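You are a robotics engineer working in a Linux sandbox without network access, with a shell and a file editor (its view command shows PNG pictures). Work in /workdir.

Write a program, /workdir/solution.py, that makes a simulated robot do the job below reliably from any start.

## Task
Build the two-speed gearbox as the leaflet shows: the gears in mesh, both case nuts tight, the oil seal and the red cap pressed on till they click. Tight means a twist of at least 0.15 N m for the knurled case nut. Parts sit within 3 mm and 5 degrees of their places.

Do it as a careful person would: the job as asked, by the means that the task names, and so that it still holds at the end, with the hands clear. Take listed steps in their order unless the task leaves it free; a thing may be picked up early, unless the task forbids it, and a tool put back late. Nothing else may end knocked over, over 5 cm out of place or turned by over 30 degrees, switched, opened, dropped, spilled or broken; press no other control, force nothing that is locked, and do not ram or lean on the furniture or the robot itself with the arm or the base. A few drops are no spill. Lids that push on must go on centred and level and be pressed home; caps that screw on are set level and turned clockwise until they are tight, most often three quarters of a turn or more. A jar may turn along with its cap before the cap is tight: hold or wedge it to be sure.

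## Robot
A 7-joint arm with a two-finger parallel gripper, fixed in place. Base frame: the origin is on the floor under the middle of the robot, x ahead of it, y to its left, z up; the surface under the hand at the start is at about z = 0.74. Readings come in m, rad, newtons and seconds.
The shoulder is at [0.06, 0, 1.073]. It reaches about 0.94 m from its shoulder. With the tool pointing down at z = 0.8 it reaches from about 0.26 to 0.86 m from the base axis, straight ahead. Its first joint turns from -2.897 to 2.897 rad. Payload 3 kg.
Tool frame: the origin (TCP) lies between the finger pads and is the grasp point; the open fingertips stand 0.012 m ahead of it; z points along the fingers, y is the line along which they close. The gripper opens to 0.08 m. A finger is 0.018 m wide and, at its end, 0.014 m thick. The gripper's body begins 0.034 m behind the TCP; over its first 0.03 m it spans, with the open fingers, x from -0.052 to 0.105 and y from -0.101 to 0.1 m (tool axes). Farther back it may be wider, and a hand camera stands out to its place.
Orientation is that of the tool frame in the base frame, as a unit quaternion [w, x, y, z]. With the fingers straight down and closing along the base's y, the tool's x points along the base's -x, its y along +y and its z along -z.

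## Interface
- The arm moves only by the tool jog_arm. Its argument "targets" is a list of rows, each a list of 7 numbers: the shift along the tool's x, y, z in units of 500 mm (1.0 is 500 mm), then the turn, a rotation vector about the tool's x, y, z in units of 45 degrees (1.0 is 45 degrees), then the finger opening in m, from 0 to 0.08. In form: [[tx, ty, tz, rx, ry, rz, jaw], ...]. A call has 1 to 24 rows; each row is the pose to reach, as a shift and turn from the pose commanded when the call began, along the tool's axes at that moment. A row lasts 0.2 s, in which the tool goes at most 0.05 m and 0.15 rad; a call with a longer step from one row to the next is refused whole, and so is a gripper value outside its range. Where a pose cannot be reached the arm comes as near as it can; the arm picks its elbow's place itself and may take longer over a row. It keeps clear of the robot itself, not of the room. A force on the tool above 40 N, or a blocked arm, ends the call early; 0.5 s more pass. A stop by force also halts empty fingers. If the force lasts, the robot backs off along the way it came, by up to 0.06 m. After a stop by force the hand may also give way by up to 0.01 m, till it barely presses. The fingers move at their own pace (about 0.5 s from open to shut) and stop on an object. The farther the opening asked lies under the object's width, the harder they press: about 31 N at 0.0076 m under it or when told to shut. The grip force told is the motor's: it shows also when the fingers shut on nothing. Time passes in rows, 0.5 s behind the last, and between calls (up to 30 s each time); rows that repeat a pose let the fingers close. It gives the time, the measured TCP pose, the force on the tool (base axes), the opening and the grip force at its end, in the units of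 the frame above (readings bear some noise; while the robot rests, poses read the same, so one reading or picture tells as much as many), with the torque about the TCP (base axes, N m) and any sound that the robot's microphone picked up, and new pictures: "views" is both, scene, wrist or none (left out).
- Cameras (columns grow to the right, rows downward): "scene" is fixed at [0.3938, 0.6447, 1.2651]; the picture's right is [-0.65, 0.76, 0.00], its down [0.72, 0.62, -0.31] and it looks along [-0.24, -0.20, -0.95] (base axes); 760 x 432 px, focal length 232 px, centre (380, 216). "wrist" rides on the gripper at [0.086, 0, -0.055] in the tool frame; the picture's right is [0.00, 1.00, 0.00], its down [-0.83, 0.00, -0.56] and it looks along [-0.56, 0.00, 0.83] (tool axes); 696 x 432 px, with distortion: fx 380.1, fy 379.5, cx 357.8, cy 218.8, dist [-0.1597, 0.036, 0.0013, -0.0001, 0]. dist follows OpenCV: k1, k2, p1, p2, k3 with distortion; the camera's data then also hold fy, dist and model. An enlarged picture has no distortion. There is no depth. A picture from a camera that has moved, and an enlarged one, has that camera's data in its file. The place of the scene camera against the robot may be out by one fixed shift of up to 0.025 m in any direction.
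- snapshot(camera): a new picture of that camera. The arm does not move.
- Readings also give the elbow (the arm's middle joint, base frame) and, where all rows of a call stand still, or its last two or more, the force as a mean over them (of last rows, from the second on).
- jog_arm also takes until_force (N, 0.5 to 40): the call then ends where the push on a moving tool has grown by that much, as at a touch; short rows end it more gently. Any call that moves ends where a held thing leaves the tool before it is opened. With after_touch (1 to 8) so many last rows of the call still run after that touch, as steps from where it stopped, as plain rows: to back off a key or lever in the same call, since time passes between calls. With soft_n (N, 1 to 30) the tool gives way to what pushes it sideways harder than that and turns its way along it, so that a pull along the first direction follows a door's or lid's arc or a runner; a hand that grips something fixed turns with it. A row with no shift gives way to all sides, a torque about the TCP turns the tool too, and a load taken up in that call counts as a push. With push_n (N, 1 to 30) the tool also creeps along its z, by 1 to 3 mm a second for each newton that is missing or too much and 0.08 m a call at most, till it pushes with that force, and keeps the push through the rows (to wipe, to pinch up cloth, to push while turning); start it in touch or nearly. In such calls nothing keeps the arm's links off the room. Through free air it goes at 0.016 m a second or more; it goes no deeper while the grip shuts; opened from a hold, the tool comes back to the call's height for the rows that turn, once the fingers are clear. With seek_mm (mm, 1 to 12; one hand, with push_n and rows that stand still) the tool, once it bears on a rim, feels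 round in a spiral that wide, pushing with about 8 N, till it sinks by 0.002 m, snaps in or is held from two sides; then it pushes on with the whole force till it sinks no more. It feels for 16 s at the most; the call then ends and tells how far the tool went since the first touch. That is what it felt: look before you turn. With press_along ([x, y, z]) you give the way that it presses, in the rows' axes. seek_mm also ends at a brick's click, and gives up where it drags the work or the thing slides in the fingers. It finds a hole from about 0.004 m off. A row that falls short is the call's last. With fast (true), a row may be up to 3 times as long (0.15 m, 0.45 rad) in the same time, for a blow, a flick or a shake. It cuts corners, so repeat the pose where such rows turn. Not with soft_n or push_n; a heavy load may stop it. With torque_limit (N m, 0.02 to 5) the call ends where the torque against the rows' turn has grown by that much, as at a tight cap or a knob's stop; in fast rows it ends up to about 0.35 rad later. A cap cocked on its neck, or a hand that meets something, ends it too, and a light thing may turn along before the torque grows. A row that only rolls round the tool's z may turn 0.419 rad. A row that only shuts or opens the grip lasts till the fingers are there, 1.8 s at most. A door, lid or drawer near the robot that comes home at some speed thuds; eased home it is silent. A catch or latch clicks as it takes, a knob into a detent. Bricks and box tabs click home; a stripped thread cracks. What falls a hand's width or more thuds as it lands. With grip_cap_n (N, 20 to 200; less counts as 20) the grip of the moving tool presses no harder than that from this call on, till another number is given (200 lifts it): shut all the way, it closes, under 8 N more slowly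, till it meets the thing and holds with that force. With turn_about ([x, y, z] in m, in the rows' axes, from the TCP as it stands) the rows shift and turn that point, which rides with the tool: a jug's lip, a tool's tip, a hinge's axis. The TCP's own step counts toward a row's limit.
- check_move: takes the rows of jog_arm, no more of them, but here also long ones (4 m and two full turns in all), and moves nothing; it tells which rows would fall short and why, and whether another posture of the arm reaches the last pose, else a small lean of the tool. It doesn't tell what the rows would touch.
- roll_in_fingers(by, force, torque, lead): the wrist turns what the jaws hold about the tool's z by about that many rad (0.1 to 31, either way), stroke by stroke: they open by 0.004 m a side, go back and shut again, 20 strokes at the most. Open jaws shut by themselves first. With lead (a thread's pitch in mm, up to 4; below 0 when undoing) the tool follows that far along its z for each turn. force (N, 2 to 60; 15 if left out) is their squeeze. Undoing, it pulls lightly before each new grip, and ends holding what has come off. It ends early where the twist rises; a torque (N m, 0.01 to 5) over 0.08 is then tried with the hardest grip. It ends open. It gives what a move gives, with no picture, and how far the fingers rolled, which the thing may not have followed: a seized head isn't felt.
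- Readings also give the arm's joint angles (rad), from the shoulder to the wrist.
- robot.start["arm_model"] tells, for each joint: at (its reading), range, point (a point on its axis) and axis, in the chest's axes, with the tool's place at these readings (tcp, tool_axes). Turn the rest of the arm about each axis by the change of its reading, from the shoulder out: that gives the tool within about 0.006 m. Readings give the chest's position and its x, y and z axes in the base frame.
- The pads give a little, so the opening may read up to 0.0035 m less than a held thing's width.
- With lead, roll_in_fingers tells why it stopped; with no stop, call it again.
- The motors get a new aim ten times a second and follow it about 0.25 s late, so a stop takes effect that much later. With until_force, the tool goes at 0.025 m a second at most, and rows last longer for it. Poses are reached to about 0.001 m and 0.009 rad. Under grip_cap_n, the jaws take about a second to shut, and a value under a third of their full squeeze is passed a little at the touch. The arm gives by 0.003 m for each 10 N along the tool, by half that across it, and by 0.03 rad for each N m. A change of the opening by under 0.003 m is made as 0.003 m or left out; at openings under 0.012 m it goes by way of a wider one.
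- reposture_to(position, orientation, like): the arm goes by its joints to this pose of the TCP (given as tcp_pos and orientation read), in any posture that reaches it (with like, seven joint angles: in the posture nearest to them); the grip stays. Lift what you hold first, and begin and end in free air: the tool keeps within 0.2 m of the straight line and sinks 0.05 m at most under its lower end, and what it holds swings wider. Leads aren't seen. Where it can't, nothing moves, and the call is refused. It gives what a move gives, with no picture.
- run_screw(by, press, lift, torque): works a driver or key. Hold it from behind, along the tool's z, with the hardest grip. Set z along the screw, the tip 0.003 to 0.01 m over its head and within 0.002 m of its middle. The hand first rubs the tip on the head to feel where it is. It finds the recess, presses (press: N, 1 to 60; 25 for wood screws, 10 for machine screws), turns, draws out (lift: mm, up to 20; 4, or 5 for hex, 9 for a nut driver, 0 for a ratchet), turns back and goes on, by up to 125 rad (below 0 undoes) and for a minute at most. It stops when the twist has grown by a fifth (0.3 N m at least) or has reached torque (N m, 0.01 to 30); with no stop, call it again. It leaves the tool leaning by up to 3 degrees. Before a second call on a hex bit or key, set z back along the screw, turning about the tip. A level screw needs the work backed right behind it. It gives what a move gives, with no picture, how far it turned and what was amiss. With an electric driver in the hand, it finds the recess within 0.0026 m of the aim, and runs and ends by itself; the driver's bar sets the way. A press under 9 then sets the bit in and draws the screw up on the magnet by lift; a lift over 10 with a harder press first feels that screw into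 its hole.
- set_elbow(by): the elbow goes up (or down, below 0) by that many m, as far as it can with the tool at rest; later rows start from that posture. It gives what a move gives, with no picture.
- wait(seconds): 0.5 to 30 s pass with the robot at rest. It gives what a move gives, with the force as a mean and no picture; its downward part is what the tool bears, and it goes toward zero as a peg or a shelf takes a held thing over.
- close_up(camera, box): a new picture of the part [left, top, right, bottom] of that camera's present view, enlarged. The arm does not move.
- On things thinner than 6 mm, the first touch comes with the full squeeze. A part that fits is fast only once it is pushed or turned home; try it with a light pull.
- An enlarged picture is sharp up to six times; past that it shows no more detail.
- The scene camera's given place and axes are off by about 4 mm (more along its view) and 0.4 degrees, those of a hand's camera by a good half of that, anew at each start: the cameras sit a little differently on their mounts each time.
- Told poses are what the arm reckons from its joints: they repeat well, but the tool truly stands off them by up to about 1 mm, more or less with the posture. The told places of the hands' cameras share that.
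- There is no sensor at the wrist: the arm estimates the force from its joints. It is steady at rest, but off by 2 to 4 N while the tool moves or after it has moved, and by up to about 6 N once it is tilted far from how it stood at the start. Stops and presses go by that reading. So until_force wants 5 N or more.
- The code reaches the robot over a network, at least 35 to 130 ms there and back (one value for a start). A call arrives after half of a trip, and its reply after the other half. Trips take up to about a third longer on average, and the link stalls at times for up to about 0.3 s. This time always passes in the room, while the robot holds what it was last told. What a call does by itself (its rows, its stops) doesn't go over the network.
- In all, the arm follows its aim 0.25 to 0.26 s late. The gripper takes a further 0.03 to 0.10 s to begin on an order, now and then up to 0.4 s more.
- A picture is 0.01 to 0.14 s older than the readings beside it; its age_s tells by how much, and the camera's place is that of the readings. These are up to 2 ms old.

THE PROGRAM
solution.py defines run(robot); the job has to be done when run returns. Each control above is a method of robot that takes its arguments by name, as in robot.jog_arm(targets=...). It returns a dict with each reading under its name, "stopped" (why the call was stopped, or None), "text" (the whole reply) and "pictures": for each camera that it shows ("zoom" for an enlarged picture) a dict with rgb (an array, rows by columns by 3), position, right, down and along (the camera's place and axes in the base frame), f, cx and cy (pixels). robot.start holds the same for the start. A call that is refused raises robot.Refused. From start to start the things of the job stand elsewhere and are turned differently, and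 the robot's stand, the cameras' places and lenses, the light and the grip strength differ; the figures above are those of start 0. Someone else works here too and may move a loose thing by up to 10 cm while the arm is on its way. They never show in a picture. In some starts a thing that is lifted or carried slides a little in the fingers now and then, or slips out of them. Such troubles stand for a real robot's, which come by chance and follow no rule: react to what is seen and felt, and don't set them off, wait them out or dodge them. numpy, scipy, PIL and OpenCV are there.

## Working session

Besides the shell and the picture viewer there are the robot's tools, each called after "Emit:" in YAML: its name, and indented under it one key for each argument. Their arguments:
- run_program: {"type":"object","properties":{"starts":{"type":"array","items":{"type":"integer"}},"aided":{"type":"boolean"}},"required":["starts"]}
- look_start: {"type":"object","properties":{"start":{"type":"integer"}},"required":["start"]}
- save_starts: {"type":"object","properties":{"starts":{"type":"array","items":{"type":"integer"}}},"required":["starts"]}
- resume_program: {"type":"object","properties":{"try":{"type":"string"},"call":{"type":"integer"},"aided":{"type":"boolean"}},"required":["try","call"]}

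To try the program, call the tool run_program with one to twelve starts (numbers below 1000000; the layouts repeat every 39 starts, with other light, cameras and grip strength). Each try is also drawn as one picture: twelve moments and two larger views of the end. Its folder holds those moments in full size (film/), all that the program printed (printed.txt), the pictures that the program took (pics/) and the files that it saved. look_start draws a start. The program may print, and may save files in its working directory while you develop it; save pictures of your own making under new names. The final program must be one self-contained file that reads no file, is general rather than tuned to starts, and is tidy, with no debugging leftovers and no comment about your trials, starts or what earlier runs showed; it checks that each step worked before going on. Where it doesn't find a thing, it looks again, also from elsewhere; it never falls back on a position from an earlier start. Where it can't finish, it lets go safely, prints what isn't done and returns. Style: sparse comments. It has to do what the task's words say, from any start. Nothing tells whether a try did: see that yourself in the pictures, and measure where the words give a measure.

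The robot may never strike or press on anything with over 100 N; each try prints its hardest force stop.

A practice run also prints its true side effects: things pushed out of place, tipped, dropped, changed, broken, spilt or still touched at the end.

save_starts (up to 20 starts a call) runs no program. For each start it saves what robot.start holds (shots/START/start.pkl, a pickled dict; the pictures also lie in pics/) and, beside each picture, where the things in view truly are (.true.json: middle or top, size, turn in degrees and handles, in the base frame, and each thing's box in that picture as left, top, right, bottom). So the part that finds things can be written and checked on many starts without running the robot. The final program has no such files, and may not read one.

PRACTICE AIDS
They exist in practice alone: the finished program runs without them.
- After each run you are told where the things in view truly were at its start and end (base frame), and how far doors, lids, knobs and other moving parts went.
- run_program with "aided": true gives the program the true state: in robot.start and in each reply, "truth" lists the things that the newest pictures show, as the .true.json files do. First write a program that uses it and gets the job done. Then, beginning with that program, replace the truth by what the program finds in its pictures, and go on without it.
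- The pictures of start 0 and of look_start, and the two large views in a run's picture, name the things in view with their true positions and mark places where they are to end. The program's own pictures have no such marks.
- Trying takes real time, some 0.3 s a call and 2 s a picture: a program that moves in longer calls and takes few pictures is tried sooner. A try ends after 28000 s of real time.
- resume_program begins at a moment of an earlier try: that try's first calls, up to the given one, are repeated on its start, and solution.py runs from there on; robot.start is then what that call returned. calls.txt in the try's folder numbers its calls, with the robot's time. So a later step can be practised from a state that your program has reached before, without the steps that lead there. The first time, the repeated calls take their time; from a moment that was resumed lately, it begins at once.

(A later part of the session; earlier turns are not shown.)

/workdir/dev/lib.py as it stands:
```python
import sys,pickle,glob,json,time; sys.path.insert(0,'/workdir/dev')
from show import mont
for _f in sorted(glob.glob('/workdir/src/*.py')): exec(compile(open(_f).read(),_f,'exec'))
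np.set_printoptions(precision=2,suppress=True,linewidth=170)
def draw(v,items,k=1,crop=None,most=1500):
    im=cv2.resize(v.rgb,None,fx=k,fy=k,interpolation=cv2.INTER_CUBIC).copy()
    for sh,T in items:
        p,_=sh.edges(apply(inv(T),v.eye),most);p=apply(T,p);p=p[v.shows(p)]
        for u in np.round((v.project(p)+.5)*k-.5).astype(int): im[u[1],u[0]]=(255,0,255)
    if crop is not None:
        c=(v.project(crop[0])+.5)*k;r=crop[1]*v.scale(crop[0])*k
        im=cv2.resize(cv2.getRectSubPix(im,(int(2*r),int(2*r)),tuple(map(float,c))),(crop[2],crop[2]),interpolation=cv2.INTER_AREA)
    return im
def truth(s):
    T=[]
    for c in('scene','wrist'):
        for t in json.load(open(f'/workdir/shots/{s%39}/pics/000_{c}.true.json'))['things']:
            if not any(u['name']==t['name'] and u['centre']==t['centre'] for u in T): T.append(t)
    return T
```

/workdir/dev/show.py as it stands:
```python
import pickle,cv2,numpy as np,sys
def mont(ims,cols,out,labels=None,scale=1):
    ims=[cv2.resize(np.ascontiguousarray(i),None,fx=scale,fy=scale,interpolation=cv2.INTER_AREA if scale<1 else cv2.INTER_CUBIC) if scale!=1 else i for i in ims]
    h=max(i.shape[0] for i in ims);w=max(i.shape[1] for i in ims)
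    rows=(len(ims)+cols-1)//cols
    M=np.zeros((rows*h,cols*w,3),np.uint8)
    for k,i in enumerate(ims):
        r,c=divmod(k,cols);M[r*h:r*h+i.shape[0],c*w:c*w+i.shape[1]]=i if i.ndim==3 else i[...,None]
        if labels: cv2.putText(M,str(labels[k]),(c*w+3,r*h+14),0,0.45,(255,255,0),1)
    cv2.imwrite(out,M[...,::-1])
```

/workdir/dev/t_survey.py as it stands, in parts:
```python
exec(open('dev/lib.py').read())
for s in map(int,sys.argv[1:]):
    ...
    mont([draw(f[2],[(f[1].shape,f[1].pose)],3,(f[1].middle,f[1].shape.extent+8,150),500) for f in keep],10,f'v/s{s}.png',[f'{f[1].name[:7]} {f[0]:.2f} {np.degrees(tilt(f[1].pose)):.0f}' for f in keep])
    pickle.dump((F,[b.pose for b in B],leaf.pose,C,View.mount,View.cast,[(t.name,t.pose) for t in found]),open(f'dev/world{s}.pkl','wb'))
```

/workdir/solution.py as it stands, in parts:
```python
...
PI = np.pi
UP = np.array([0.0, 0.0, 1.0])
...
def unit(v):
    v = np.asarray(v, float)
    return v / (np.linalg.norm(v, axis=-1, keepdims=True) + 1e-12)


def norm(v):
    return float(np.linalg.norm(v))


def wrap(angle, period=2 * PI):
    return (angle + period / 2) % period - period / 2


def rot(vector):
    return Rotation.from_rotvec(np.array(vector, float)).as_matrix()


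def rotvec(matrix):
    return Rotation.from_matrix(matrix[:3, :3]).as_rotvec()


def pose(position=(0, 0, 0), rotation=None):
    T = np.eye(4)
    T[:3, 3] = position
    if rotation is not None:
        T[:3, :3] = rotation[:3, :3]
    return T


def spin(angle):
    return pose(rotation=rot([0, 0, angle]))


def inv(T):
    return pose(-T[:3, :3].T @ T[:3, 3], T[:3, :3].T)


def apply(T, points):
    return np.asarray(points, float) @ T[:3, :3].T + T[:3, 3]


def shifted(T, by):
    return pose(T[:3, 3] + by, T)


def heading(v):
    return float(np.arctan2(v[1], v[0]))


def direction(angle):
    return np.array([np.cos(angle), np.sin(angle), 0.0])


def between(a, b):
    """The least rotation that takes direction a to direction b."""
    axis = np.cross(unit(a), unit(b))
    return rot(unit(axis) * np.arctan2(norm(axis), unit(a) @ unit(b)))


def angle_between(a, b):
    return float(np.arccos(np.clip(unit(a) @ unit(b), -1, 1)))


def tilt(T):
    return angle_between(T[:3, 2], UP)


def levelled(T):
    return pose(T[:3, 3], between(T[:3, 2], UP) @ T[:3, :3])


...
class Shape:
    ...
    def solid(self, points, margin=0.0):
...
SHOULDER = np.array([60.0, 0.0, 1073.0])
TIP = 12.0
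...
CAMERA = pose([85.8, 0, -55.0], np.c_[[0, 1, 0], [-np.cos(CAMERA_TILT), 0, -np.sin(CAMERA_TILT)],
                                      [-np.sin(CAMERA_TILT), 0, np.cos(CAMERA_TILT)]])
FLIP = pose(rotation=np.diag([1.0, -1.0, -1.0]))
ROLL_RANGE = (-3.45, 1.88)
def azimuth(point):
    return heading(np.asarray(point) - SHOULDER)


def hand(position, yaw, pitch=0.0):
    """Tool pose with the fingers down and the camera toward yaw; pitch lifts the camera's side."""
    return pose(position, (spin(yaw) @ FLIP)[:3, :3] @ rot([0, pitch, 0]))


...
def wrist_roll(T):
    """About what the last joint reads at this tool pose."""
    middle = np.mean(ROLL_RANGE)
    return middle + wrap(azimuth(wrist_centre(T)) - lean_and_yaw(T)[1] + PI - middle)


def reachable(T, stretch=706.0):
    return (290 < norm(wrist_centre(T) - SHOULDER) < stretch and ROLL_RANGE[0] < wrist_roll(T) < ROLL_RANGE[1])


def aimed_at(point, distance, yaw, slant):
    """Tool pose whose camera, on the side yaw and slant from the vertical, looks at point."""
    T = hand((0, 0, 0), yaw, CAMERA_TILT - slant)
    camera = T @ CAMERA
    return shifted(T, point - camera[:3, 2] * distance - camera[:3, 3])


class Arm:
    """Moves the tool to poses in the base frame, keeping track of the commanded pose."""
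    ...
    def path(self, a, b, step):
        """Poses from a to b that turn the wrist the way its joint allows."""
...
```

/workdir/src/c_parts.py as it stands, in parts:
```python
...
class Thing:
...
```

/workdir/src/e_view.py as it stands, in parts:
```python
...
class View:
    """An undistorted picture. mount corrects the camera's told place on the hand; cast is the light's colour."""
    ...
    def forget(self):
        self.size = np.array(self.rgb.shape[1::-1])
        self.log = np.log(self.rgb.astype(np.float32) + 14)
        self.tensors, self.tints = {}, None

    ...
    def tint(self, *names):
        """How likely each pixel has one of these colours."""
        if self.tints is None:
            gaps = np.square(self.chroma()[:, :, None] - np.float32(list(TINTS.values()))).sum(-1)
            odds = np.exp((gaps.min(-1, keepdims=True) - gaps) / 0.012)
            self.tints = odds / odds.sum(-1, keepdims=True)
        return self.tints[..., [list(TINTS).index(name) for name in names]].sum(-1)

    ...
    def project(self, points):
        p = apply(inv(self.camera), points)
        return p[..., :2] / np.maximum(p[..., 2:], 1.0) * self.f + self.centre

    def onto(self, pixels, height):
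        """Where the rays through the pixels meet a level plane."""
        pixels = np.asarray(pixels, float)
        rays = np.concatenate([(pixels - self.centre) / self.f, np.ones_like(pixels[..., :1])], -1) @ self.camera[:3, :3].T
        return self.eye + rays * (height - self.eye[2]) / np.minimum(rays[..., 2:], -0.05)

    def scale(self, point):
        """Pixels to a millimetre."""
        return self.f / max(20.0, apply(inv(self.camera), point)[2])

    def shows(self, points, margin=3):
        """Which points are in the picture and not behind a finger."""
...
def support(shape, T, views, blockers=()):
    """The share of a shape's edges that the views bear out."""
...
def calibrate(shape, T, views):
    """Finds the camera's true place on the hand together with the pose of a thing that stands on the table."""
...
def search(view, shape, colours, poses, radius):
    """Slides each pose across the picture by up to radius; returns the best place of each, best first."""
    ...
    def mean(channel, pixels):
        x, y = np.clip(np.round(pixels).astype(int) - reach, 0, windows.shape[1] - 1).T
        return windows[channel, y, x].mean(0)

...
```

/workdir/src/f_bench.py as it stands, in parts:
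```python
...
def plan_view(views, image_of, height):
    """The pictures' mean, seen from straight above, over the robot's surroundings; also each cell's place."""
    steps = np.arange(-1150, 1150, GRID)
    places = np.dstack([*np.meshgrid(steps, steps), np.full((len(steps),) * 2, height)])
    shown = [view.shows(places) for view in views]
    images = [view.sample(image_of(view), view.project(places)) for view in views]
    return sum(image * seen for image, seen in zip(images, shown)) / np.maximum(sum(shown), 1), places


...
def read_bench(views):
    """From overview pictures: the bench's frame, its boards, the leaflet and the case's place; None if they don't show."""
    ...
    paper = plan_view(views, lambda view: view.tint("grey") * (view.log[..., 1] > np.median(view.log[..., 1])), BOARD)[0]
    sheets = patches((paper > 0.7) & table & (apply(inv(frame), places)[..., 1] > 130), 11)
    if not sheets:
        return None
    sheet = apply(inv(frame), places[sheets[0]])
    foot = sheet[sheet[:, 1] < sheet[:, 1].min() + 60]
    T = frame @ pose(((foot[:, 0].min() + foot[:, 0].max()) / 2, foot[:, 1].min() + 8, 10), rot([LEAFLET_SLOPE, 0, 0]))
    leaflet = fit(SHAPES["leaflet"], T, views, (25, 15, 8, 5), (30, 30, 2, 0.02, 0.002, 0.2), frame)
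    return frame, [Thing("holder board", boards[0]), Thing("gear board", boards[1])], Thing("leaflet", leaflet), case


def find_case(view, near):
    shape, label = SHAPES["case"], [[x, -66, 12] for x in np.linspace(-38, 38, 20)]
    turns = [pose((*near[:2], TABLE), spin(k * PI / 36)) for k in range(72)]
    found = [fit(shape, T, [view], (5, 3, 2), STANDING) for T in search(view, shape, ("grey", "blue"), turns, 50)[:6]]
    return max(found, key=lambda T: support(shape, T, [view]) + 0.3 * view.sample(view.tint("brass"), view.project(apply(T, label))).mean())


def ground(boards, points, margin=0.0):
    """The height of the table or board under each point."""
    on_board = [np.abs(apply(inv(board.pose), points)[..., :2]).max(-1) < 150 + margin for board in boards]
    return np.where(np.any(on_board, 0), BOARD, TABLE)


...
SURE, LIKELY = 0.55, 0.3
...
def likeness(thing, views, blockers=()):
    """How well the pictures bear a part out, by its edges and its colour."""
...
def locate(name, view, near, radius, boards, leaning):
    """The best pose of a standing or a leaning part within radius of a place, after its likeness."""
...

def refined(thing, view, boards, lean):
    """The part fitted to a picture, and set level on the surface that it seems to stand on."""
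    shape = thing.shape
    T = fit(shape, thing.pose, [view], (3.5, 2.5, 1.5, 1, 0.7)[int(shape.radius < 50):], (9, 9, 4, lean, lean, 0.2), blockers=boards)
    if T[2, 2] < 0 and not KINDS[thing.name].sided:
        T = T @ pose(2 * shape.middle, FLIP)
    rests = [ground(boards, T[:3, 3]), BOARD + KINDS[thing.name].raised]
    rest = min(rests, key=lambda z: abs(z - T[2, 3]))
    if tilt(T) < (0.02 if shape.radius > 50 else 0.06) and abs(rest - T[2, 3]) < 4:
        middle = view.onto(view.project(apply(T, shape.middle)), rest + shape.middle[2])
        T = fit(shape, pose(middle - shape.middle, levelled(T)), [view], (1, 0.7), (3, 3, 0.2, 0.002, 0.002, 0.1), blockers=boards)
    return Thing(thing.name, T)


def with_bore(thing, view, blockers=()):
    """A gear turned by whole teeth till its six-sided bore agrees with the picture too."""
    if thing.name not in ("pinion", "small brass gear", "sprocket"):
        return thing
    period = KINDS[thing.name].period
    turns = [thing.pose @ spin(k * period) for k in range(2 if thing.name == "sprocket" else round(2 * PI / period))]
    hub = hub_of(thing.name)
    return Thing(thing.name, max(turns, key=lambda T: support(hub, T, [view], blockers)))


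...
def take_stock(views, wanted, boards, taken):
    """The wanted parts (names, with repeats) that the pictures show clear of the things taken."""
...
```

```bash
cd /workdir && python3 - <<'E'
s=open('src/f_bench.py').read()
i=s.index('def refined(');j=s.index('def with_bore(')
s=s[:i]+'''def refined(thing, view, boards, lean):
    """The part fitted to a picture, and set down on the surface that it seems to rest on."""
    shape, kind = thing.shape, KINDS[thing.name]
    T = fit(shape, thing.pose, [view], (3.5, 2.5, 1.5, 1, 0.7)[int(shape.radius < 50):], (9, 9, 3, lean, lean, 0.2), blockers=boards)
    if T[2, 2] < 0 and not kind.sided:
        T = T @ pose(2 * shape.middle, FLIP)
    axis, middle = T[:3, 2] * np.sign(T[2, 2]), apply(T, shape.middle)
    level = angle_between(axis, UP) < (0.035 if shape.radius > 50 else 0.07)
    rested = pose(middle, between(axis, UP)) @ shifted(T, -middle) if level else T
    points = apply(rested, shape.points)
    lowest = points[points[:, 2].argmin()]
    floor = ground(boards, middle) if level else ground(boards, lowest, -2)
    gap = min(floor - lowest[2], BOARD + kind.raised - lowest[2], key=abs) if kind.raised else floor - lowest[2]
    if abs(gap) < 1 + 0.018 * norm(view.eye - middle):
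        rested = shifted(rested, view.onto(view.project(middle), middle[2] + gap) - middle)
        lean = 0.002 if level else 0.02
        T = fit(shape, rested, [view], (1, 0.7), (3, 3, 0.1, lean, lean, 0.1), blockers=boards)
    return Thing(thing.name, T)


'''+s[j:]
open('src/f_bench.py','w').write(s)
E
cat > src/g_plan.py <<'E'
# ---------------------------------------------------------------- room for the hand

@functools.cache
def hand_boxes(opening):
    """The hand as boxes in the tool frame: their low and high corners, and points all over them."""
    half = opening / 2
    finger = [((-9, half, -2), (9, half + 14.5, TIP)), ((-10, half + 1, -14), (10, half + 20, -2)), ((-10.5, half + 2, -34), (10.5, half + 27, -14))]
    boxes = finger + [((a[0], -b[1], a[2]), (b[0], -a[1], b[2])) for a, b in finger] + [
        ((-19, -101, -100), (19, 101, -34)), ((-52, -22, -100), (-19, 22, -45.5)), ((19, -17, -100), (70, 17, -68)),
        ((70, -17, -100), (102.7, 17, -57)), ((84, -17, -57), (95, 17, -50)), ((-55, -55, -260), (55, 55, -100))]
    low, high = np.array(boxes, float).transpose(1, 0, 2)
    shares = np.array(list(itertools.product((0, 0.5, 1), (0, 0.5, 1), (0, 1))))
    return low, high, (low[:, None] + shares * (high - low)[:, None]).reshape(-1, 3)


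def clearance(tool, opening, things, most=6.0):
    """The least gap between the hand and the things, up to most."""
    low, high, corners = hand_boxes(round(opening))
    for thing in things:
        relative = inv(tool) @ thing.pose
        middle = apply(relative, thing.shape.middle)
        if thing.name != "leaflet" and np.maximum(low - middle, middle - high).max(1).min() > thing.shape.extent + most:
            continue
        if thing.shape.solid(apply(inv(relative), corners), -12.0 if thing.name == "leaflet" else 0.0).any():
            return -1.0
        points = apply(relative, thing.shape.skin)
        points = points[(points[:, 2] < TIP + most) & (np.abs(points[:, :2]).max(1) < 110), None]
        most = np.maximum(low - points, points - high).max(-1).min(initial=most)
    return most


def headroom(tool, opening, boards):
    """The height of the hand's lowest point over the table or a board."""
    corners = apply(tool, hand_boxes(round(opening))[2])
    return float((corners[:, 2] - ground(boards, corners, 1.5)).min())


@dataclass
class Grip:
    """A tool pose in a part's frame, with the width held and the opening on the way there."""
    local: np.ndarray
    width: float
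    opening: float
    cost: float


def bearing_length(local, kind, at):
    """How much of the part's side lies on the finger pads."""
    heights = np.linspace(*kind.span, 41)
    line = apply(inv(local), np.c_[np.tile(at, (41, 1)), heights])
    return np.ptp(heights) * np.mean((np.abs(line[:, 0]) < 8.8) & (line[:, 2] < TIP - 0.3) & (line[:, 2] > -7))


def grips_on(part, boards, pitches, heights):
    """Grips that the arm reaches and that clear the ground; pitches are against the part's axis."""
    kind = KINDS[part.name]
    for (at, yaw, width), pitch, height in itertools.product(kind.grips, pitches, heights):
        local = hand((*at, height), yaw, pitch)
        tool = part.pose @ local
        if tool[2, 2] > -0.55 or abs(tool[2, 1]) > 0.45 or not reachable(tool):
            continue
        lift = max(0.0, 1.1 - headroom(tool, width + 8, boards))
        local = inv(part.pose) @ shifted(tool, lift * UP)
        length = bearing_length(local, kind, at)
        if length >= min(3.2, 0.9 * np.ptp(kind.span)) and abs(apply(inv(local), (*at, height))[1]) < 1.2:
            yield Grip(local, width, width, 0.15 * lift + 3 * abs(tool[2, 1]) + 4 / min(length, 8))


def with_opening(grip, part, things, boards):
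    """The grip with the widest opening that is clear on the way down, or None."""
    tool = part.pose @ grip.local
    for spare in (12, 8, 5):
        opening = min(80.0, grip.width + spare)
        gap = min(clearance(tool @ pose((0, 0, -back)), opening, things) for back in (0, 25))
        if gap > 1.0 and headroom(tool, opening, boards) > 0.6 and clearance(tool, opening, [part]) > 0.3:
            return Grip(grip.local, grip.width, opening, grip.cost + 0.25 * (6 - gap) + 0.06 * (12 - spare))
    return None


E
cat > src/h_job.py <<'E'
# ---------------------------------------------------------------- handling things

HOVER = 72.0
OVER_ALL = TABLE + 135


class Trouble(Exception):
    """A step did not go as planned."""


class Bench:
    """What the robot knows of the bench, and how it looks at, fetches and puts down the parts there."""

    def __init__(self, robot):
        self.robot, self.arm = robot, Arm(robot)
        self.frame = self.leaflet = self.case = self.held = self.grip = None
        self.boards, self.loose, self.fitted = [], [], []
        self.wanted = [name for name, kind in KINDS.items() for _ in range(kind.count)]
        self.chance, self.daring = np.random.default_rng(0), 0.0

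    def gearbox(self):
        return [self.case] + [Thing(part.name, self.case.pose @ part.pose) for part in self.fitted]

    def things(self, but=None):
        return [thing for thing in self.boards + [self.leaflet] + self.gearbox() + self.loose if thing is not but]

    def carried(self, view=None):
        return Thing(self.held.name, (view.tool if view else self.arm.tool) @ self.held.pose)

    # ---- moving

    def move(self, *stations, **options):
        if not self.arm.move(*stations, **options):
            raise Trouble("the arm stopped short")

    def travel(self, goal):
        """To a pose in free air, over everything on the bench."""
        start = self.arm.aim
        if norm(goal[:2, 3] - start[:2, 3]) < 25 and norm(rotvec(inv(start) @ goal)) < 0.3:
            return self.move(goal, step=30)
        hanging = 22 + max(TIP, self.held.shape.extent + norm(self.held.middle) if self.held and self.held.shape.radius < 50 else 50)
        height = max(start[2, 3], goal[2, 3], OVER_ALL + hanging)
        stations = [shifted(T, (height - T[2, 3]) * UP) for T in (start, goal)]
        middle = (stations[0][:3, 3] + stations[1][:3, 3]) / 2
        short = 390 - norm((middle - SHOULDER)[:2])
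        if short > 0 and norm(goal[:2, 3] - start[:2, 3]) > 250:
            way = self.arm.path(*stations, 48.0)
            stations.insert(1, pose(middle + short * direction(azimuth(middle)), way[len(way) // 2]))
        self.move(*stations, goal)

    def viewpoint(self, point, distance, slant, yaw=None):
        """A reachable, clear pose that looks at a point, about as asked."""
        options = []
        for turn, lean in itertools.product(np.arange(24) * PI / 12, np.arange(0, 1.2, 0.1)):
            T = aimed_at(point, distance, turn, lean)
            effort = 0.2 * abs(wrist_roll(T) - wrist_roll(self.arm.aim)) if yaw is None else abs(wrap(turn - yaw))
            options += [(3 * abs(lean - slant) + effort, T)] * int(reachable(T, 695))
        for _, T in sorted(options, key=lambda option: option[0]):
            if self.leaflet is None or clearance(T, 80, self.things() if self.case else [self.leaflet], 15) >= 15:
                return T
        raise Trouble("there is no place to look from")

    # ---- looking

    def picture(self, point=None, half=0.0):
        """An enlarged wrist picture that shows half millimetres to each side of a point; the whole view without one."""
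        box = [0, 0, 696, 432]
        if point is not None:
            x, y, z = apply(inv(self.arm.tool @ CAMERA @ View.mount), point)
            centre = np.array([x, y]) / z
            centre = (358, 219) + 380 * centre * (1 - 0.16 * min(centre @ centre, 1) + 0.036 * min(centre @ centre, 1) ** 2)
            size = np.array([696, 432]) * np.clip(2 * 380 * half / z / 432, 1 / 6, 1)
            corner = np.clip(centre - size / 2, 0, (696, 432) - size)
            box = [int(v) for v in np.r_[corner, corner + size]]
        return View(self.robot.close_up(camera="wrist", box=box)["pictures"]["zoom"], self.arm.tool, self.arm.width)

    def look_round(self):
        """Finds the boards, the leaflet and the case, and learns where the camera sits on the hand."""
        green, places = plan_view([View(self.robot.start["pictures"]["scene"])], lambda view: view.tint("table"), TABLE)
        toward = azimuth(np.median(places[green > 0.6], 0) if (green > 0.6).any() else self.arm.tool[:3, 3])
        views, bench = [], None
        for turns in ((0.35, -0.35), (0.0,), (-0.8, 0.8)):
            for turn in turns:
                self.travel(hand(SHOULDER + 450 * direction(toward + turn) + 127 * UP, toward + turn + PI, 0.22))
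                views.append(self.picture())
            if bench := read_bench(views):
                break
        else:
            raise Trouble("the bench is not to be seen")
        self.frame, self.boards, self.leaflet, near = bench
        self.travel(self.viewpoint(near + 30 * UP, 330, 0.1, azimuth(near) + PI))
        self.case = Thing("case", find_case(self.picture(near + 30 * UP, 125), near))
        views, middle = [], self.case.middle
        for turn, slant, distance in ((-1.3, 0.7, 220), (0, 0.2, 250), (1.4, 0.75, 290), (3, 0.5, 230)):
            self.travel(self.viewpoint(middle, distance, slant, azimuth(middle) + PI + turn))
            views.append(self.picture(middle, 80))
        self.case.pose = calibrate(self.case.shape, self.case.pose, views)
        if support(self.case.shape, self.case.pose, views) < 0.35:
            raise Trouble("the case is not to be seen")

    def survey(self, places, slant=0.0):
        """Looks down on the places for the wanted parts whose whereabouts are unknown."""
        views = []
        for place in places:
            self.travel(self.viewpoint(place, 390, slant))
            views.append(self.picture(place, 122))
        for board in self.boards:
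            board.pose = fit(SHAPES["board"], board.pose, views, (5, 3, 1.5), (3, 3, 0.3, 0.002, 0.002, 0.01))
        missing = list(self.wanted)
        for part in self.loose:
            missing.remove(part.name)
        self.loose += take_stock(views, missing, self.boards, [self.leaflet, self.case] + self.loose)

    def tiles(self, margin):
        corners = np.vstack([apply(inv(self.frame) @ board.pose, board.shape.points) for board in self.boards])
        low, high = corners.min(0)[:2] - margin, corners.max(0)[:2] + margin
        columns, rows = (np.linspace(a, b, 2 + int((b - a) / 225)) for a, b in zip(low, high))
        return [apply(self.frame, (x, y, 5)) for k, x in enumerate(columns) for y in rows[::1 - 2 * (k % 2)]]

    def find(self, name, near=None):
        """A loose part of that name; looks for it, ever more widely, if none is known."""
        searches = [([near], 0.0), ([near + 110 * direction(k * PI / 2) for k in range(4)], 0.0)] if near is not None else []
        for places, slant in searches + [(self.tiles(-60), 0.0), (self.tiles(40), 0.35), (self.tiles(130), 0.1), (None, None)]:
            if known := [part for part in self.loose if part.name == name]:
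                return min(known, key=lambda part: tilt(part.pose) + 0.1 * self.chance.random())
            if places:
                self.survey(places, slant)
        raise Trouble(f"the {name} is not to be found")

    def inspect(self, part):
        """Measures a loose part from close by; a part that isn't there is forgotten."""
        view = self.picture(part.middle, part.shape.extent + 16)
        again = refined(part, view, self.boards, 0.15 if tilt(part.pose) > 0.03 else 0.03)
        found = [(likeness(again, [view], self.boards), again), locate(part.name, view, part.middle, 12, self.boards, False)]
        if max(score for score, _ in found) < SURE + 0.05 or tilt(part.pose) > 0.1:
            found.append(locate(part.name, view, part.middle, 12, self.boards, True))
        score, best = max(found, key=lambda pair: pair[0])
        note("inspect", part.name, score, view, best)
        if score < LIKELY:
            self.loose.remove(part)
            return False
        part.pose = with_bore(best, view).pose
        return True

    def inspect_held(self):
        """Measures how the part sits in the fingers."""
        name, shape, kind = self.held.name, self.held.shape, KINDS[self.held.name]
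        if abs(self.arm.width - self.grip.width + 1) > 4.5:
            raise Trouble(f"the {name} is not in the fingers")
        part = self.carried()
        view = self.picture(part.middle if shape.radius < 50 else None, shape.extent + 6)
        best = (0.0, part)
        for pitches, radius in (((0,), 3), ((0, -0.15, 0.15, -0.3, 0.3, -0.5, 0.5), 10)):
            turns = (0, -0.25, 0.25, 0.5) if 0 < kind.period < 2 else (0,)
            poses = [view.tool @ pose(rotation=rot([0, pitch, 0])) @ self.held.pose @ spin(turn * kind.period) for pitch in pitches for turn in turns]
            slack = (0.5, 0.35, 0.5, 0.01, 0.02, 0.08) if len(pitches) == 1 else (4, 0.5, 4, 0.03, 0.15, 0.1)
            for T in poses[:1] + (search(view, shape, kind.colours, poses, radius)[:3] if shape.radius < 50 else []):
                thing = Thing(name, fit(shape, T, [view], (2, 1.2, 0.8, 0.5, 0.5), slack, view.tool))
                best = max(best, (support(shape, thing.pose, [view]) - 0.02 * (len(pitches) > 1), thing), key=lambda pair: pair[0])
            if best[0] > SURE:
                break
        note("held", name, best[0], view, best[1], inv(self.held.pose) @ inv(view.tool) @ best[1].pose)
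        if best[0] < LIKELY:
            raise Trouble(f"the {name} sits badly in the fingers")
        self.held.pose = inv(view.tool) @ with_bore(best[1], view).pose

    # ---- taking and leaving

    def best_grip(self, part, grips, worth):
        """The best of the grips that is clear and of use; worth gives a grip's further cost and purpose, or None."""
        things, options = self.things(but=part), []
        roll = wrist_roll(self.arm.aim)
        for grip in grips:
            grip.cost += 0.12 * abs(wrist_roll(part.pose @ grip.local) - roll) + self.daring * self.chance.random()
        for grip in sorted(grips, key=lambda grip: grip.cost):
            if options and grip.cost > min(option[0] for option in options):
                break
            if (grip := with_opening(grip, part, things, self.boards)) and (use := worth(grip)):
                options.append((grip.cost + use[0], grip, use[1]))
        return min(options, key=lambda option: option[0])[1:] if options else None

    def hover(self, part, grip):
        tool = part.pose @ grip.local
        back = HOVER - max(0.0, apply(inv(tool), part.middle)[2]) + (25 if part.shape.radius > 50 else 0)
        for T in (tool @ pose((0, 0, -back)), shifted(tool, back * UP)):
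            if reachable(T, 712) and clearance(T, grip.opening, self.things()) > 4:
                return T
        return shifted(tool, 45 * UP)

    def pick(self, part, grip):
        tool, self.arm.jaw = part.pose @ grip.local, grip.opening
        self.move(tool @ pose((0, 0, -min(40.0, 14 + part.shape.height))), step=20)
        self.approach(tool, 10)
        if self.arm.reply["stopped"]:
            self.move(shifted(self.arm.aim, 50 * UP), step=15)
            self.loose.remove(part)
            raise Trouble(f"the fingers met something over the {part.name}")
        self.arm.grip(0)
        self.loose.remove(part)
        self.held, self.grip = Thing(part.name, inv(self.arm.tool) @ part.pose), grip
        note("gripped", part.name, self.arm.width, grip.width, self.arm.reply["gripper_force"])
        if abs(self.arm.width - grip.width + 1) > 4.5:
            self.let_go(grip.opening)
            raise Trouble(f"the fingers missed the {part.name}")
        self.move(shifted(self.arm.aim, 16 * UP), step=5, rest=0)

    def approach(self, goal, force, step=4.0):
        """The last stretch to a pose, with the arm's slack taken out; it ends early at a touch."""
        way = unit(goal[:3, 3] - self.arm.aim[:3, 3])
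        slack = self.arm.aim[:3, 3] - self.arm.tool[:3, 3]
        return self.arm.move(shifted(goal, slack - way * (slack @ way)), step=step, until_force=force, pressing=True)

    def let_go(self, opening):
        self.arm.grip(opening)
        self.held = None
        self.move(shifted(self.arm.aim, 14 * UP), step=5, rest=0)
        self.move(shifted(self.arm.aim, 35 * UP), step=20, rest=0)

    def clear_spots(self, part):
        """Level places with room for a part and the fingers, best first."""
        cells = apply(self.frame, [(x, y, 0) for x in range(-420, 421, 20) for y in range(-260, 141, 20)])
        reach = np.linalg.norm((cells - SHOULDER)[:, :2], axis=1)
        others = [apply(thing.pose, thing.shape.skin[::3]) for thing in self.things(but=part) if thing.name != "leaflet"]
        others = np.vstack([points[points[:, 2] > BOARD + 1] for points in others])
        room = np.min([np.linalg.norm(cells[:, None, :2] - some[:, :2], axis=2).min(1) for some in np.array_split(others, 20)], 0)
        rim = np.max([150 - np.abs(apply(inv(board.pose), cells)[:, :2]).max(1) for board in self.boards], 0)
        size = part.shape.radius
        cost = (np.maximum(0, size + 55 - room) / 10 + np.abs(reach - 520) / 120 + np.maximum(0, size + 35 - rim) / 15
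                + np.linalg.norm(cells - part.middle, axis=1) / 400 + self.daring * self.chance.random(len(cells)))
        good = np.flatnonzero((rim > 0.6 * size + 10) & (room > size + 8) & (reach > 370))
        return [np.r_[cells[k, :2], BOARD] for k in good[np.argsort(cost[good])][:60:6]]

    def way_down(self, part, local, opening, spots, lean):
        """Where the tool sets a held part down with its axis leaning so far, after the cost; None if nowhere."""
        things = self.things(but=part)
        for number, spot in enumerate(spots):
            options = []
            for side, yaw in itertools.product((1, -1)[:1 + (lean > 0)], np.arange(16) * PI / 8):
                tool = hand(spot, yaw)
                held = tool @ inv(local)
                turn = rot(side * lean * tool[:3, 1]) @ between(held[:3, 2], UP)
                tool = pose(spot, turn @ tool[:3, :3])
                points = apply(tool @ inv(local), part.shape.points)
                tool = shifted(tool, spot - np.r_[points[:, :2].mean(0), points[:, 2].min()])
                if tool[2, 2] < -0.55 and reachable(tool, 690):
                    slant = rotvec(between(-UP, tool[:3, 2]))
                    inward = np.cross(UP, slant) @ direction(azimuth(spot))
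                    options.append((norm(slant) - 0.5 * inward + 0.1 * abs(wrist_roll(tool) - np.mean(ROLL_RANGE)), tool))
            for cost, tool in sorted(options, key=lambda option: option[0]):
                low = headroom(tool, opening, self.boards)
                if low > -1.5 and clearance(shifted(tool, max(0, 1 - low) * UP), opening, things) > 3:
                    return cost + 0.1 * number + 0.5 * max(0, 1 - low), shifted(tool, max(0, 1 - low) * UP)
            if not options:
                break
        return None

    def restage(self, part):
        """A grip that lets a part be set down in the open and more upright, with the leans to try for that."""
        kind, spots = KINDS[part.name], self.clear_spots(part)
        low, high = kind.span
        heights = np.linspace(low + 1, high - 1, 5) if tilt(part.pose) > 0.8 else (kind.tip + TIP, low + 3 + TIP)
        grips = list(grips_on(part, self.boards, np.radians(np.arange(-180, 180, 7.5)), heights))
        topples = np.arctan2(2 * SHAPES[part.name].pieces[0].size.max() - 2, part.shape.height)
        leans = [lean for lean in (0.0, 0.2, 0.4) if lean < max(0.01, topples - 0.45) and (lean == 0 or part.shape.radius < 50)]
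        leans = [PI / 2] if tilt(part.pose) > 2.1 else leans
        known = {}

        def worth(grip):
            key = tuple(np.round(np.r_[inv(grip.local)[::2, 2] * 30, inv(grip.local)[::2, 3]]))
            if key not in known:
                ways = ((lean, self.way_down(part, grip.local, grip.opening, spots[:4], lean)) for lean in leans)
                known[key] = next(((way[0] + 3 * (lean % (PI / 2)), (spots, lean)) for lean, way in ways if way), None)
            return known[key]

        for grip in grips:
            grip.cost += 1.5 * angle_between((part.pose @ grip.local)[:3, 2], -UP)
        return self.best_grip(part, grips, worth)

    def set_down(self, spots, lean):
        """Puts the held part on a clear spot."""
        part, opening = self.carried(), min(80.0, self.grip.width + 9)
        for looked in (False, True):
            way = self.way_down(part, inv(self.held.pose), opening, spots, lean)
            if way is None:
                raise Trouble(f"there is no way to set the {part.name} down")
            self.travel(shifted(way[1], 40 * UP))
            if not looked:
                spots = sorted(spots, key=lambda spot: norm(spot - self.carried().middle))
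                self.inspect_held()
        self.move(shifted(way[1], 7 * UP), step=15)
        self.approach(shifted(way[1], -0.3 * UP), 6, 1.5)
        part = self.carried()
        self.let_go(opening)
        self.loose.append(part)

    def fetch(self, name, worth):
        """Takes a part along its axis with a grip that worth accepts, after setting it upright or in the open if need be."""
        kind, near, part, seen = KINDS[name], None, None, False
        for _ in range(14):
            if part not in self.loose:
                part, seen = self.find(name, near), False
            near = part.middle
            plan = tilt(part.pose) < 0.8 and self.best_grip(part, list(grips_on(part, self.boards, (0,), (kind.tip + TIP,))), worth)
            grip, staging = (plan[0], None) if plan else self.restage(part) or (None, None)
            if grip is None and seen:
                raise Trouble(f"there is no grip on the {name}")
            hover = self.hover(part, grip) if grip else self.viewpoint(near, 190, 0.4)
            if not seen or norm(hover[:3, 3] - self.arm.aim[:3, 3]) > 8 or norm(rotvec(inv(hover) @ self.arm.aim)) > 0.3:
                self.arm.jaw = 80.0
                self.travel(hover)
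                seen = self.inspect(part)
                continue
            self.pick(part, grip)
            if plan:
                return
            self.set_down(*staging)
            part, seen = self.loose[-1], False
        raise Trouble(f"the {name} could not be taken")


E
cat > src/i_build.py <<'E'
# ---------------------------------------------------------------- building

@dataclass
class Seat:
    """A part's place in the case frame."""
    name: str
    at: tuple
    z: float                # its foot when home
    entry: float            # its foot where it first comes to something
    drop: float = 0.0       # how far over home it may be let go
    keyed: str = ""         # the shaft whose flats it must match
    mate: str = ""          # the gear that it must mesh with


SEATS = [
    Seat("bearing", MAIN, 30, 35, 1), Seat("bearing", LAY, 30, 35, 1),
    Seat("lay shaft", LAY, 31, 40), Seat("main shaft", MAIN, 31, 40),
    Seat("large gear", MAIN, 42, 113, 27), Seat("pinion", LAY, 42, 88, 7, "lay shaft", "large gear"),
    Seat("spacer", LAY, 51, 88, 17), Seat("selector ring", MAIN, 51, 113, 18, "main shaft"),
    Seat("small brass gear", LAY, 63, 88, 5, "lay shaft"), Seat("large brass gear", MAIN, 63, 113, 5, mate="small brass gear"),
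    Seat("washer", MAIN, 72, 113, 6),
    Seat("dowel", DOWEL_HOLES[0], 34, 44, 3), Seat("dowel", DOWEL_HOLES[1], 34, 44, 3),
    Seat("gasket", (0, 0), 44, 113, 18), Seat("cover", (0, 0), 45.5, 113),
    Seat("nut", STUDS[0], 81.5, 95, 13), Seat("nut", STUDS[1], 81.5, 95, 13),
    Seat("seal", MAIN, 87.5, 113, 6), Seat("sprocket", MAIN, 97.5, 113, 2, "main shaft"), Seat("cap", MAIN, 105.5, 113, 8),
]


class Builder(Bench):
    def placed(self, name):
        return next(part for part in self.fitted if part.name == name)

    def turns(self, seat):
        """The turns about its axis, in the case frame, at which a part may enter its seat and go home."""
        if seat.name in ("gasket", "cover"):
            return [(0.0, 0.0)]
        period = KINDS[seat.name].period
        if seat.mate:
            mate, side = self.placed(seat.mate), PI * (seat.at == LAY)
            meshing = side + period / 2 - wrap(heading(mate.pose[:3, 0]) - side - PI, KINDS[mate.name].period) * period / KINDS[mate.name].period
        if seat.keyed:
            entries = heading(self.placed(seat.keyed).pose[:3, 0]) + np.arange(6) * PI / 3
            return [(turn, turn + wrap(meshing - turn, period) if seat.mate else turn) for turn in entries]
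        return [(turn, turn) for turn in (meshing + np.arange(round(2 * PI / period)) * period if seat.mate else np.arange(24) * PI / 12)]

    def tool_at(self, seat, z, turn, local=None):
        part = self.case.pose @ pose((*seat.at, z), spin(turn))
        return part @ (inv(self.held.pose) if local is None else local)

    def way_in(self, seat, local, width, known=None):
        """The best way to bring a part held so into its seat: its cost, then its two turns and the height to let go at."""
        options, things, known = [], self.gearbox() + [self.leaflet] + self.loose, {} if known is None else known
        for first, last in self.turns(seat):
            tools = [self.tool_at(seat, seat.z, turn, local) for turn in (first, last)]
            if not all(reachable(shifted(T, up * UP)) for T in tools for up in (0, 80)) or abs(wrist_roll(tools[0]) - wrist_roll(tools[1])) > 1:
                continue
            key = tuple(np.round(np.r_[tools[1][:3, 3] * 0.5, tools[1][:3, 0] * 14]))
            if key not in known:
                drops = np.linspace(0, seat.drop, 1 + int(np.ceil(seat.drop / 1.5)))
                gaps = ((drop, clearance(shifted(tools[1], drop * UP), width + 5, things, 3.0)) for drop in drops)
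                known[key] = next(((drop, gap) for drop, gap in gaps if gap > min(0.9, 0.2 + drop)), None)
            if known[key]:
                drop, gap = known[key]
                roll = wrist_roll(tools[1])
                cost = 0.2 * drop - 0.3 * gap + 4 * abs(last - first) + 2 * max(0, 0.3 - min(roll - ROLL_RANGE[0], ROLL_RANGE[1] - roll))
                options.append((1 + cost + 0.1 * abs(roll - wrist_roll(self.arm.aim)), (first, last, seat.z + drop)))
        return min(options, key=lambda option: option[0], default=None)

    def inspect_case(self):
        """Measures the case anew, from where the hand is."""
        view = self.picture(apply(self.case.pose, (0, 0, 40)), 75)
        blockers = self.gearbox()[1:] + ([self.carried(view)] if self.held else [])
        T = fit(self.case.shape, self.case.pose, [view], (3, 2, 1.2, 0.8, 0.6), (3, 3, 0.7, 0.003, 0.003, 0.03), blockers=blockers)
        score = support(self.case.shape, T, [view], blockers)
        note("case", "", score, view, Thing("case", T), inv(self.case.pose) @ T)
        if score < LIKELY:
            raise Trouble("the case is not where it was")
        self.case.pose = T

    def inspect_fitted(self, part, rises=(0,)):
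        """Measures a part on the gearbox; tells how well it shows."""
        kind, home = KINDS[part.name], self.case.pose @ part.pose
        view = self.picture(apply(home, part.shape.middle + np.mean(rises) * UP), part.shape.extent + 4 + max(rises) / 2)
        blockers = [thing for thing, own in zip(self.gearbox(), [None] + self.fitted) if own is not part]
        blockers += [self.carried(view)] if self.held else []
        turns = np.arange(kind.phases + 2) * kind.period / (kind.phases + 2) if 0 < kind.period < 2 else (0,)
        guesses = [home @ pose(rise * UP, spin(turn)) for rise in rises for turn in turns]
        guesses = sorted(guesses, key=lambda T: -support(part.shape, T, [view], blockers))[:4] + guesses[:1]
        lean = 0.02 if part.shape.radius < 50 else 0.01
        found = [fit(part.shape, T, [view], (1.5, 1, 0.7, 0.5), (0.4, 0.4, 0.7, lean, lean, 0.1), blockers=blockers) for T in guesses]
        score, T = max(((support(part.shape, T, [view], blockers), T) for T in found), key=lambda pair: pair[0])
        note("fitted", part.name, score, view, Thing(part.name, T), inv(self.case.pose) @ T)
        return score, inv(self.case.pose) @ T

    def bring(self, seat):
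        """Fetches the part, holds it over its seat and measures both; returns the way in."""
        known = {}
        self.fetch(seat.name, lambda grip: self.way_in(seat, grip.local, grip.width, known))
        over = max([seat.entry + 6] + [thing.pose[2, 3] + thing.shape.height - TABLE - 30 for thing in self.gearbox()])
        for looked in (False, True):
            way = self.way_in(seat, inv(self.held.pose), self.grip.width)
            if way is None:
                raise Trouble(f"the {seat.name} sits badly in the fingers")
            self.travel(self.tool_at(seat, over, way[1][0]))
            if not looked:
                self.inspect_held()
                self.inspect_case()
                for name in filter(None, (seat.keyed, seat.mate)):
                    part = self.placed(name)
                    score, T = self.inspect_fitted(part)
                    part.pose = pose(part.pose[:3, 3], spin(heading(T[:3, 0]))) if score > LIKELY else part.pose
        return way[1]

    def foot(self):
        return apply(inv(self.case.pose), self.carried().pose[:3, 3])[2]

    def lower(self, seat, z, turn):
        """Lowers the held part till its foot is at z, feeling for the way where it sticks."""
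        nudges = [(0, 0, 0)] + [(r * np.cos(a), r * np.sin(a), t) for r, t in ((0.5, 0.1), (1.0, 0.2), (1.6, 0.35)) for a, t in zip(np.arange(4) * PI / 2 + r, (t, -t, t / 2, -t / 2))]
        for x, y, twist in nudges:
            twist *= bool(seat.keyed or seat.mate)
            aim = lambda height: shifted(self.tool_at(seat, height, turn + twist), (x, y, 0))
            if x or y:
                self.move(shifted(self.arm.tool, 2.5 * UP), aim(self.foot() + 2.5), step=3)
            self.approach(aim(z), 9, 2.0)
            note("lower", seat.name, z, self.foot(), self.arm.reply["stopped"], self.arm.reply["ft_force"])
            if self.foot() < z + 1.2:
                return turn + twist
        raise Trouble(f"the {seat.name} does not go in")

    def install(self, seat):
        first, last, low = self.bring(seat)
        self.move(self.tool_at(seat, seat.entry + 3, first), step=10)
        if last != first:
            self.lower(seat, 66, first)
            self.move(self.tool_at(seat, 66, last))
        turn = self.lower(seat, low, last)
        self.let_go(self.grip.width + 5)
        part = Thing(seat.name, pose((*seat.at, seat.z), spin(turn)))
        self.fitted.append(part)
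        self.wanted.remove(seat.name)
        self.arm.jaw = 80.0
        self.move(shifted(self.arm.aim, max(0.0, self.case.pose[2, 3] + 140 - self.arm.aim[2, 3]) * UP), step=30)
        score, T = self.inspect_fitted(part, np.arange(0, low - seat.z + 6, 2.0))
        part.pose = pose(part.pose[:3, 3], spin(heading(T[:3, 0])))


E
cat > dev/hook.py <<'E'
import pickle,time
LOG=[];CALLS=[0]
def note(what,*a):
    out=[]
    for x in a:
        if isinstance(x,(View,Thing)): continue
        if isinstance(x,np.ndarray) and x.shape==(4,4): out.append('%s %s'%(np.round(x[:3,3],2),np.round(np.degrees(rotvec(x)),1)))
        elif isinstance(x,(float,np.floating)): out.append('%.2f'%x)
        else: out.append(str(x))
    v=[x for x in a if isinstance(x,View)];t=[x for x in a if isinstance(x,Thing)]
    if v and t:
        if what=='inspect': out.append('%s tilt %.0f'%(np.round(t[0].middle,1),np.degrees(tilt(t[0].pose))))
        w=copy.copy(v[0]);w.log=None;w.tensors={};w.tints=None
        LOG.append(dict(what=what,view=w.__dict__,name=t[0].name,pose=t[0].pose.copy(),mount=View.mount.copy(),cast=View.cast.copy(),call=CALLS[0],text=' '.join(out)))
    LINES.append('%d %s%s %s'%(CALLS[0],what,'#%d'%(len(LOG)-1) if v else '',' '.join(out)))
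LINES=[]
class Counted:
    def __init__(s,r): s.r=r;s.start=r.start;s.Refused=r.Refused
    def __getattr__(s,n):
        f=getattr(s.r,n)
        def g(**k):
            CALLS[0]+=1;r=f(**k)
            x=[l for l in r['text'].splitlines() if any(w in l.lower() for w in('sound','heard','click','thud','crack','reach','slid','left'))]
            if x or (r.get('stopped') and n!='check_move'): LINES.append('%d   [%s] %s'%(CALLS[0],n,' | '.join(x+[str(r.get('stopped'))])[:260]))
            return r
        return g
def save(job,k):
    P=lambda t:(t.name,t.pose)
    pickle.dump(dict(frame=job.frame,leaflet=P(job.leaflet),case=P(job.case),boards=[P(t) for t in job.boards],loose=[P(t) for t in job.loose],fitted=[P(t) for t in job.fitted],wanted=job.wanted,aim=job.arm.aim,jaw=job.arm.jaw,mount=View.mount,cast=View.cast,k=k,call=CALLS[0]),open('state%02d.pkl'%k,'wb'))
    LINES.append('%d ==== state %d %s t=%.0f cpu=%.0f'%(CALLS[0],k,SEATS[k].name if k<len(SEATS) else '',job.arm.reply['time_s'],time.process_time()))
def load(job,d):
    job.frame=d['frame'];job.leaflet=Thing(*d['leaflet']);job.case=Thing(*d['case']);job.wanted=d['wanted']
    job.boards,job.loose,job.fitted=([Thing(*t) for t in d[k]] for k in('boards','loose','fitted'))
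    job.arm.aim,job.arm.jaw,View.mount,View.cast=d['aim'],d['jaw'],d['mount'],d['cast'];CALLS[0]=d['call']
def finish():
    pickle.dump(LOG,open('log.pkl','wb'));open('lines.txt','w').write('\n'.join(LINES)+'\n')
E
cat > dev/main1.py <<'E'
def run(robot):
    import traceback
    job=Builder(Counted(robot));k0=0
    try:
        if STATE: d=pickle.loads(STATE);load(job,d);k0=d['k']
        else:
            job.look_round();job.survey(job.tiles(-60))
            note('stock',len(job.loose),[(t.name,int(np.degrees(tilt(t.pose)))) for t in job.loose if tilt(t.pose)>.05])
        for k in range(k0,LAST):
            save(job,k);job.install(SEATS[k])
        save(job,LAST)
    except Exception: LINES.append(traceback.format_exc()[-900:])
    finish();print(LINES[-1][-200:])
E
cat > mk.py <<'E'
import sys,glob,pickle
main,last=sys.argv[1],int(sys.argv[2]);state=open(sys.argv[3],'rb').read() if len(sys.argv)>3 else None
if state: print('resume at call',pickle.loads(state)['call'])
open('solution.py','w').write(''.join(open(f).read() for f in sorted(glob.glob('src/*.py')))+open('dev/hook.py').read()+f'STATE={state!r}\nLAST={last}\n'+open(f'dev/{main}.py').read())
E
cat >> dev/lib.py <<'E'
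def note(*a): pass
def getlog(run):
    L=pickle.load(open(f'/workdir/runs/{run}/log.pkl','rb'))
    for e in L:
        v=View.__new__(View);v.__dict__.update(e['view']);e['v']=v
    return L
def use(e):
    View.mount,View.cast=e['mount'],e['cast'];e['v'].forget();return e['v']
E
cat > dev/see.py <<'E'
exec(open('/workdir/dev/lib.py').read())
# see.py run idx,idx|what [size] [cols] [nodraw]
L=getlog(sys.argv[1]);sel=sys.argv[2];size=int(sys.argv[3]) if len(sys.argv)>3 else 300;cols=int(sys.argv[4]) if len(sys.argv)>4 else 5
idx=[int(x) for x in sel.split(',')] if sel[0].isdigit() else [i for i,e in enumerate(L) if e['what'] in sel.split(',')]
ims=[]
for i in idx:
    e=L[i];v=use(e);sh=SHAPES[e['name']]
    k=size/(2*(sh.extent+5)*v.scale(apply(e['pose'],sh.middle)))
    ims.append(draw(v,[(sh,e['pose'])] if len(sys.argv)<6 else [],k,(apply(e['pose'],sh.middle),sh.extent+5,size)))
mont(ims,cols,'/workdir/v/m1.png',[f"{i} {L[i]['what']} {L[i]['text'][:22]}" for i in idx])
E
cat > /tmp/s.py <<'E'
exec(open('dev/lib.py').read())
class R: start=pickle.load(open('shots/0/start.pkl','rb'))
for s in (0,1,2,9):
    F,B,leaf,C,m,c,found=pickle.load(open(f'dev/world{s}.pkl','rb'))
    job=Builder(R);job.frame=F;job.boards=[Thing('holder board',B[0]),Thing('gear board',B[1])];job.leaflet=Thing('leaflet',leaf);job.case=Thing('case',C)
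    job.loose=[Thing(*f) for f in found]
    for p in job.loose:
        if p.name=='cap': p.pose=p.pose@pose(2*p.shape.middle,FLIP)
        if tilt(p.pose)<.06: p.pose=pose((*p.pose[:2,3],max(ground(job.boards,p.pose[:3,3]),749+KINDS[p.name].raised if KINDS[p.name].raised else 0)),levelled(p.pose))
    for seat in SEATS:
        t0=time.time();part=job.find(seat.name);kind=KINDS[seat.name];known={}
        plan=tilt(part.pose)<.8 and job.best_grip(part,list(grips_on(part,job.boards,(0,),(kind.tip+TIP,))),lambda g:job.way_in(seat,g.local,g.width,known))
        if plan: 
            if s==0: print(seat.name,'open',plan[0].opening-plan[0].width,'cost %.1f'%plan[0].cost,np.array(plan[1]),'%.1fs'%(time.time()-t0))
        else:
            r=job.restage(part);print(s,seat.name,'RESTAGE tilt %.0f'%np.degrees(tilt(part.pose)),r and ('cost %.1f'%r[0].cost,np.degrees(tilt(part.pose@r[0].local@FLIP)).round(),r[1][1]),'%.1fs'%(time.time()-t0))
        job.loose.remove(part);job.fitted.append(Thing(seat.name,pose((*seat.at,seat.z),spin(plan[1][1] if plan else 0))))
E
python3 /tmp/s.py
```

```text
bearing open 12 cost 1.3 [ 4.71  4.71 30.  ] 0.5s
bearing open 12 cost 1.1 [ 0.52  0.52 30.  ] 0.5s
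lay shaft open 12 cost 0.5 [ 0.  0. 31.] 0.1s
main shaft open 12 cost 0.5 [ 6.02  6.02 31.  ] 0.2s
large gear open 12.0 cost 0.8 [ 4.97  4.97 66.  ] 2.1s
pinion open 12.0 cost 1.4 [ 1.05  1.17 42.  ] 0.4s
0 spacer RESTAGE tilt 0 ('cost 1.0', np.float64(15.0), 0.0) 0.4s
selector ring open 12 cost 0.8 [-0.26 -0.26 67.5 ] 0.4s
small brass gear open 12.0 cost 0.7 [ 0.  0. 63.] 0.2s
large brass gear open 12.0 cost 0.9 [ 0.57  0.57 64.25] 0.7s
washer open 12 cost 2.3 [ 4.71  4.71 76.5 ] 0.4s
dowel open 12 cost 0.5 [ 1.31  1.31 34.  ] 0.8s
dowel open 12 cost 1.7 [ 1.31  1.31 34.  ] 0.6s
gasket open 12.0 cost 3.7 [ 0.  0. 50.] 0.2s
cover open 12 cost 0.7 [ 0.   0.  45.5] 0.0s
nut open 12 cost 0.6 [ 0.   0.  81.5] 0.3s
nut open 8 cost 3.5 [ 4.71  4.71 81.5 ] 0.3s
0 seal RESTAGE tilt 36 ('cost 2.5', np.float64(9.0), 0.2) 0.6s
sprocket open 12 cost 1.0 [ 0.79  0.79 97.5 ] 0.1s
0 cap RESTAGE tilt 0 ('cost 1.4', np.float64(15.0), 0.0) 0.6s
1 bearing RESTAGE tilt 0 None 0.4s
1 selector ring RESTAGE tilt 30 ('cost 1.7', np.float64(11.0), 0.0) 0.9s
1 small brass gear RESTAGE tilt 24 ('cost 3.2', np.float64(10.0), 0.0) 0.7s
1 cover RESTAGE tilt 6 ('cost 1.5', np.float64(18.0), 0.0) 0.2s
1 sprocket RESTAGE tilt 21 ('cost 2.6', np.float64(24.0), 0.0) 0.5s
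2 bearing RESTAGE tilt 35 ('cost 1.7', np.float64(11.0), 0.0) 1.4s
2 pinion RESTAGE tilt 26 ('cost 1.2', np.float64(4.0), 0.0) 0.4s
2 selector ring RESTAGE tilt 22 ('cost 2.9', np.float64(10.0), 0.0) 1.2s
2 small brass gear RESTAGE tilt 0 ('cost 1.2', np.float64(15.0), 0.0) 0.5s
2 large brass gear RESTAGE tilt 20 ('cost 2.2', np.float64(13.0), 0.0) 0.7s
2 cap RESTAGE tilt 39 None 0.3s
9 bearing RESTAGE tilt 20 ('cost 3.2', np.float64(11.0), 0.0) 0.5s
9 bearing RESTAGE tilt 28 ('cost 2.5', np.float64(9.0), 0.0) 0.8s
9 small brass gear RESTAGE tilt 14 ('cost 1.7', np.float64(1.0), 0.0) 0.5s
9 large brass gear RESTAGE tilt 0 ('cost 1.4', np.float64(23.0), 0.0) 0.3s
9 nut RESTAGE tilt 90 None 2.1s
```

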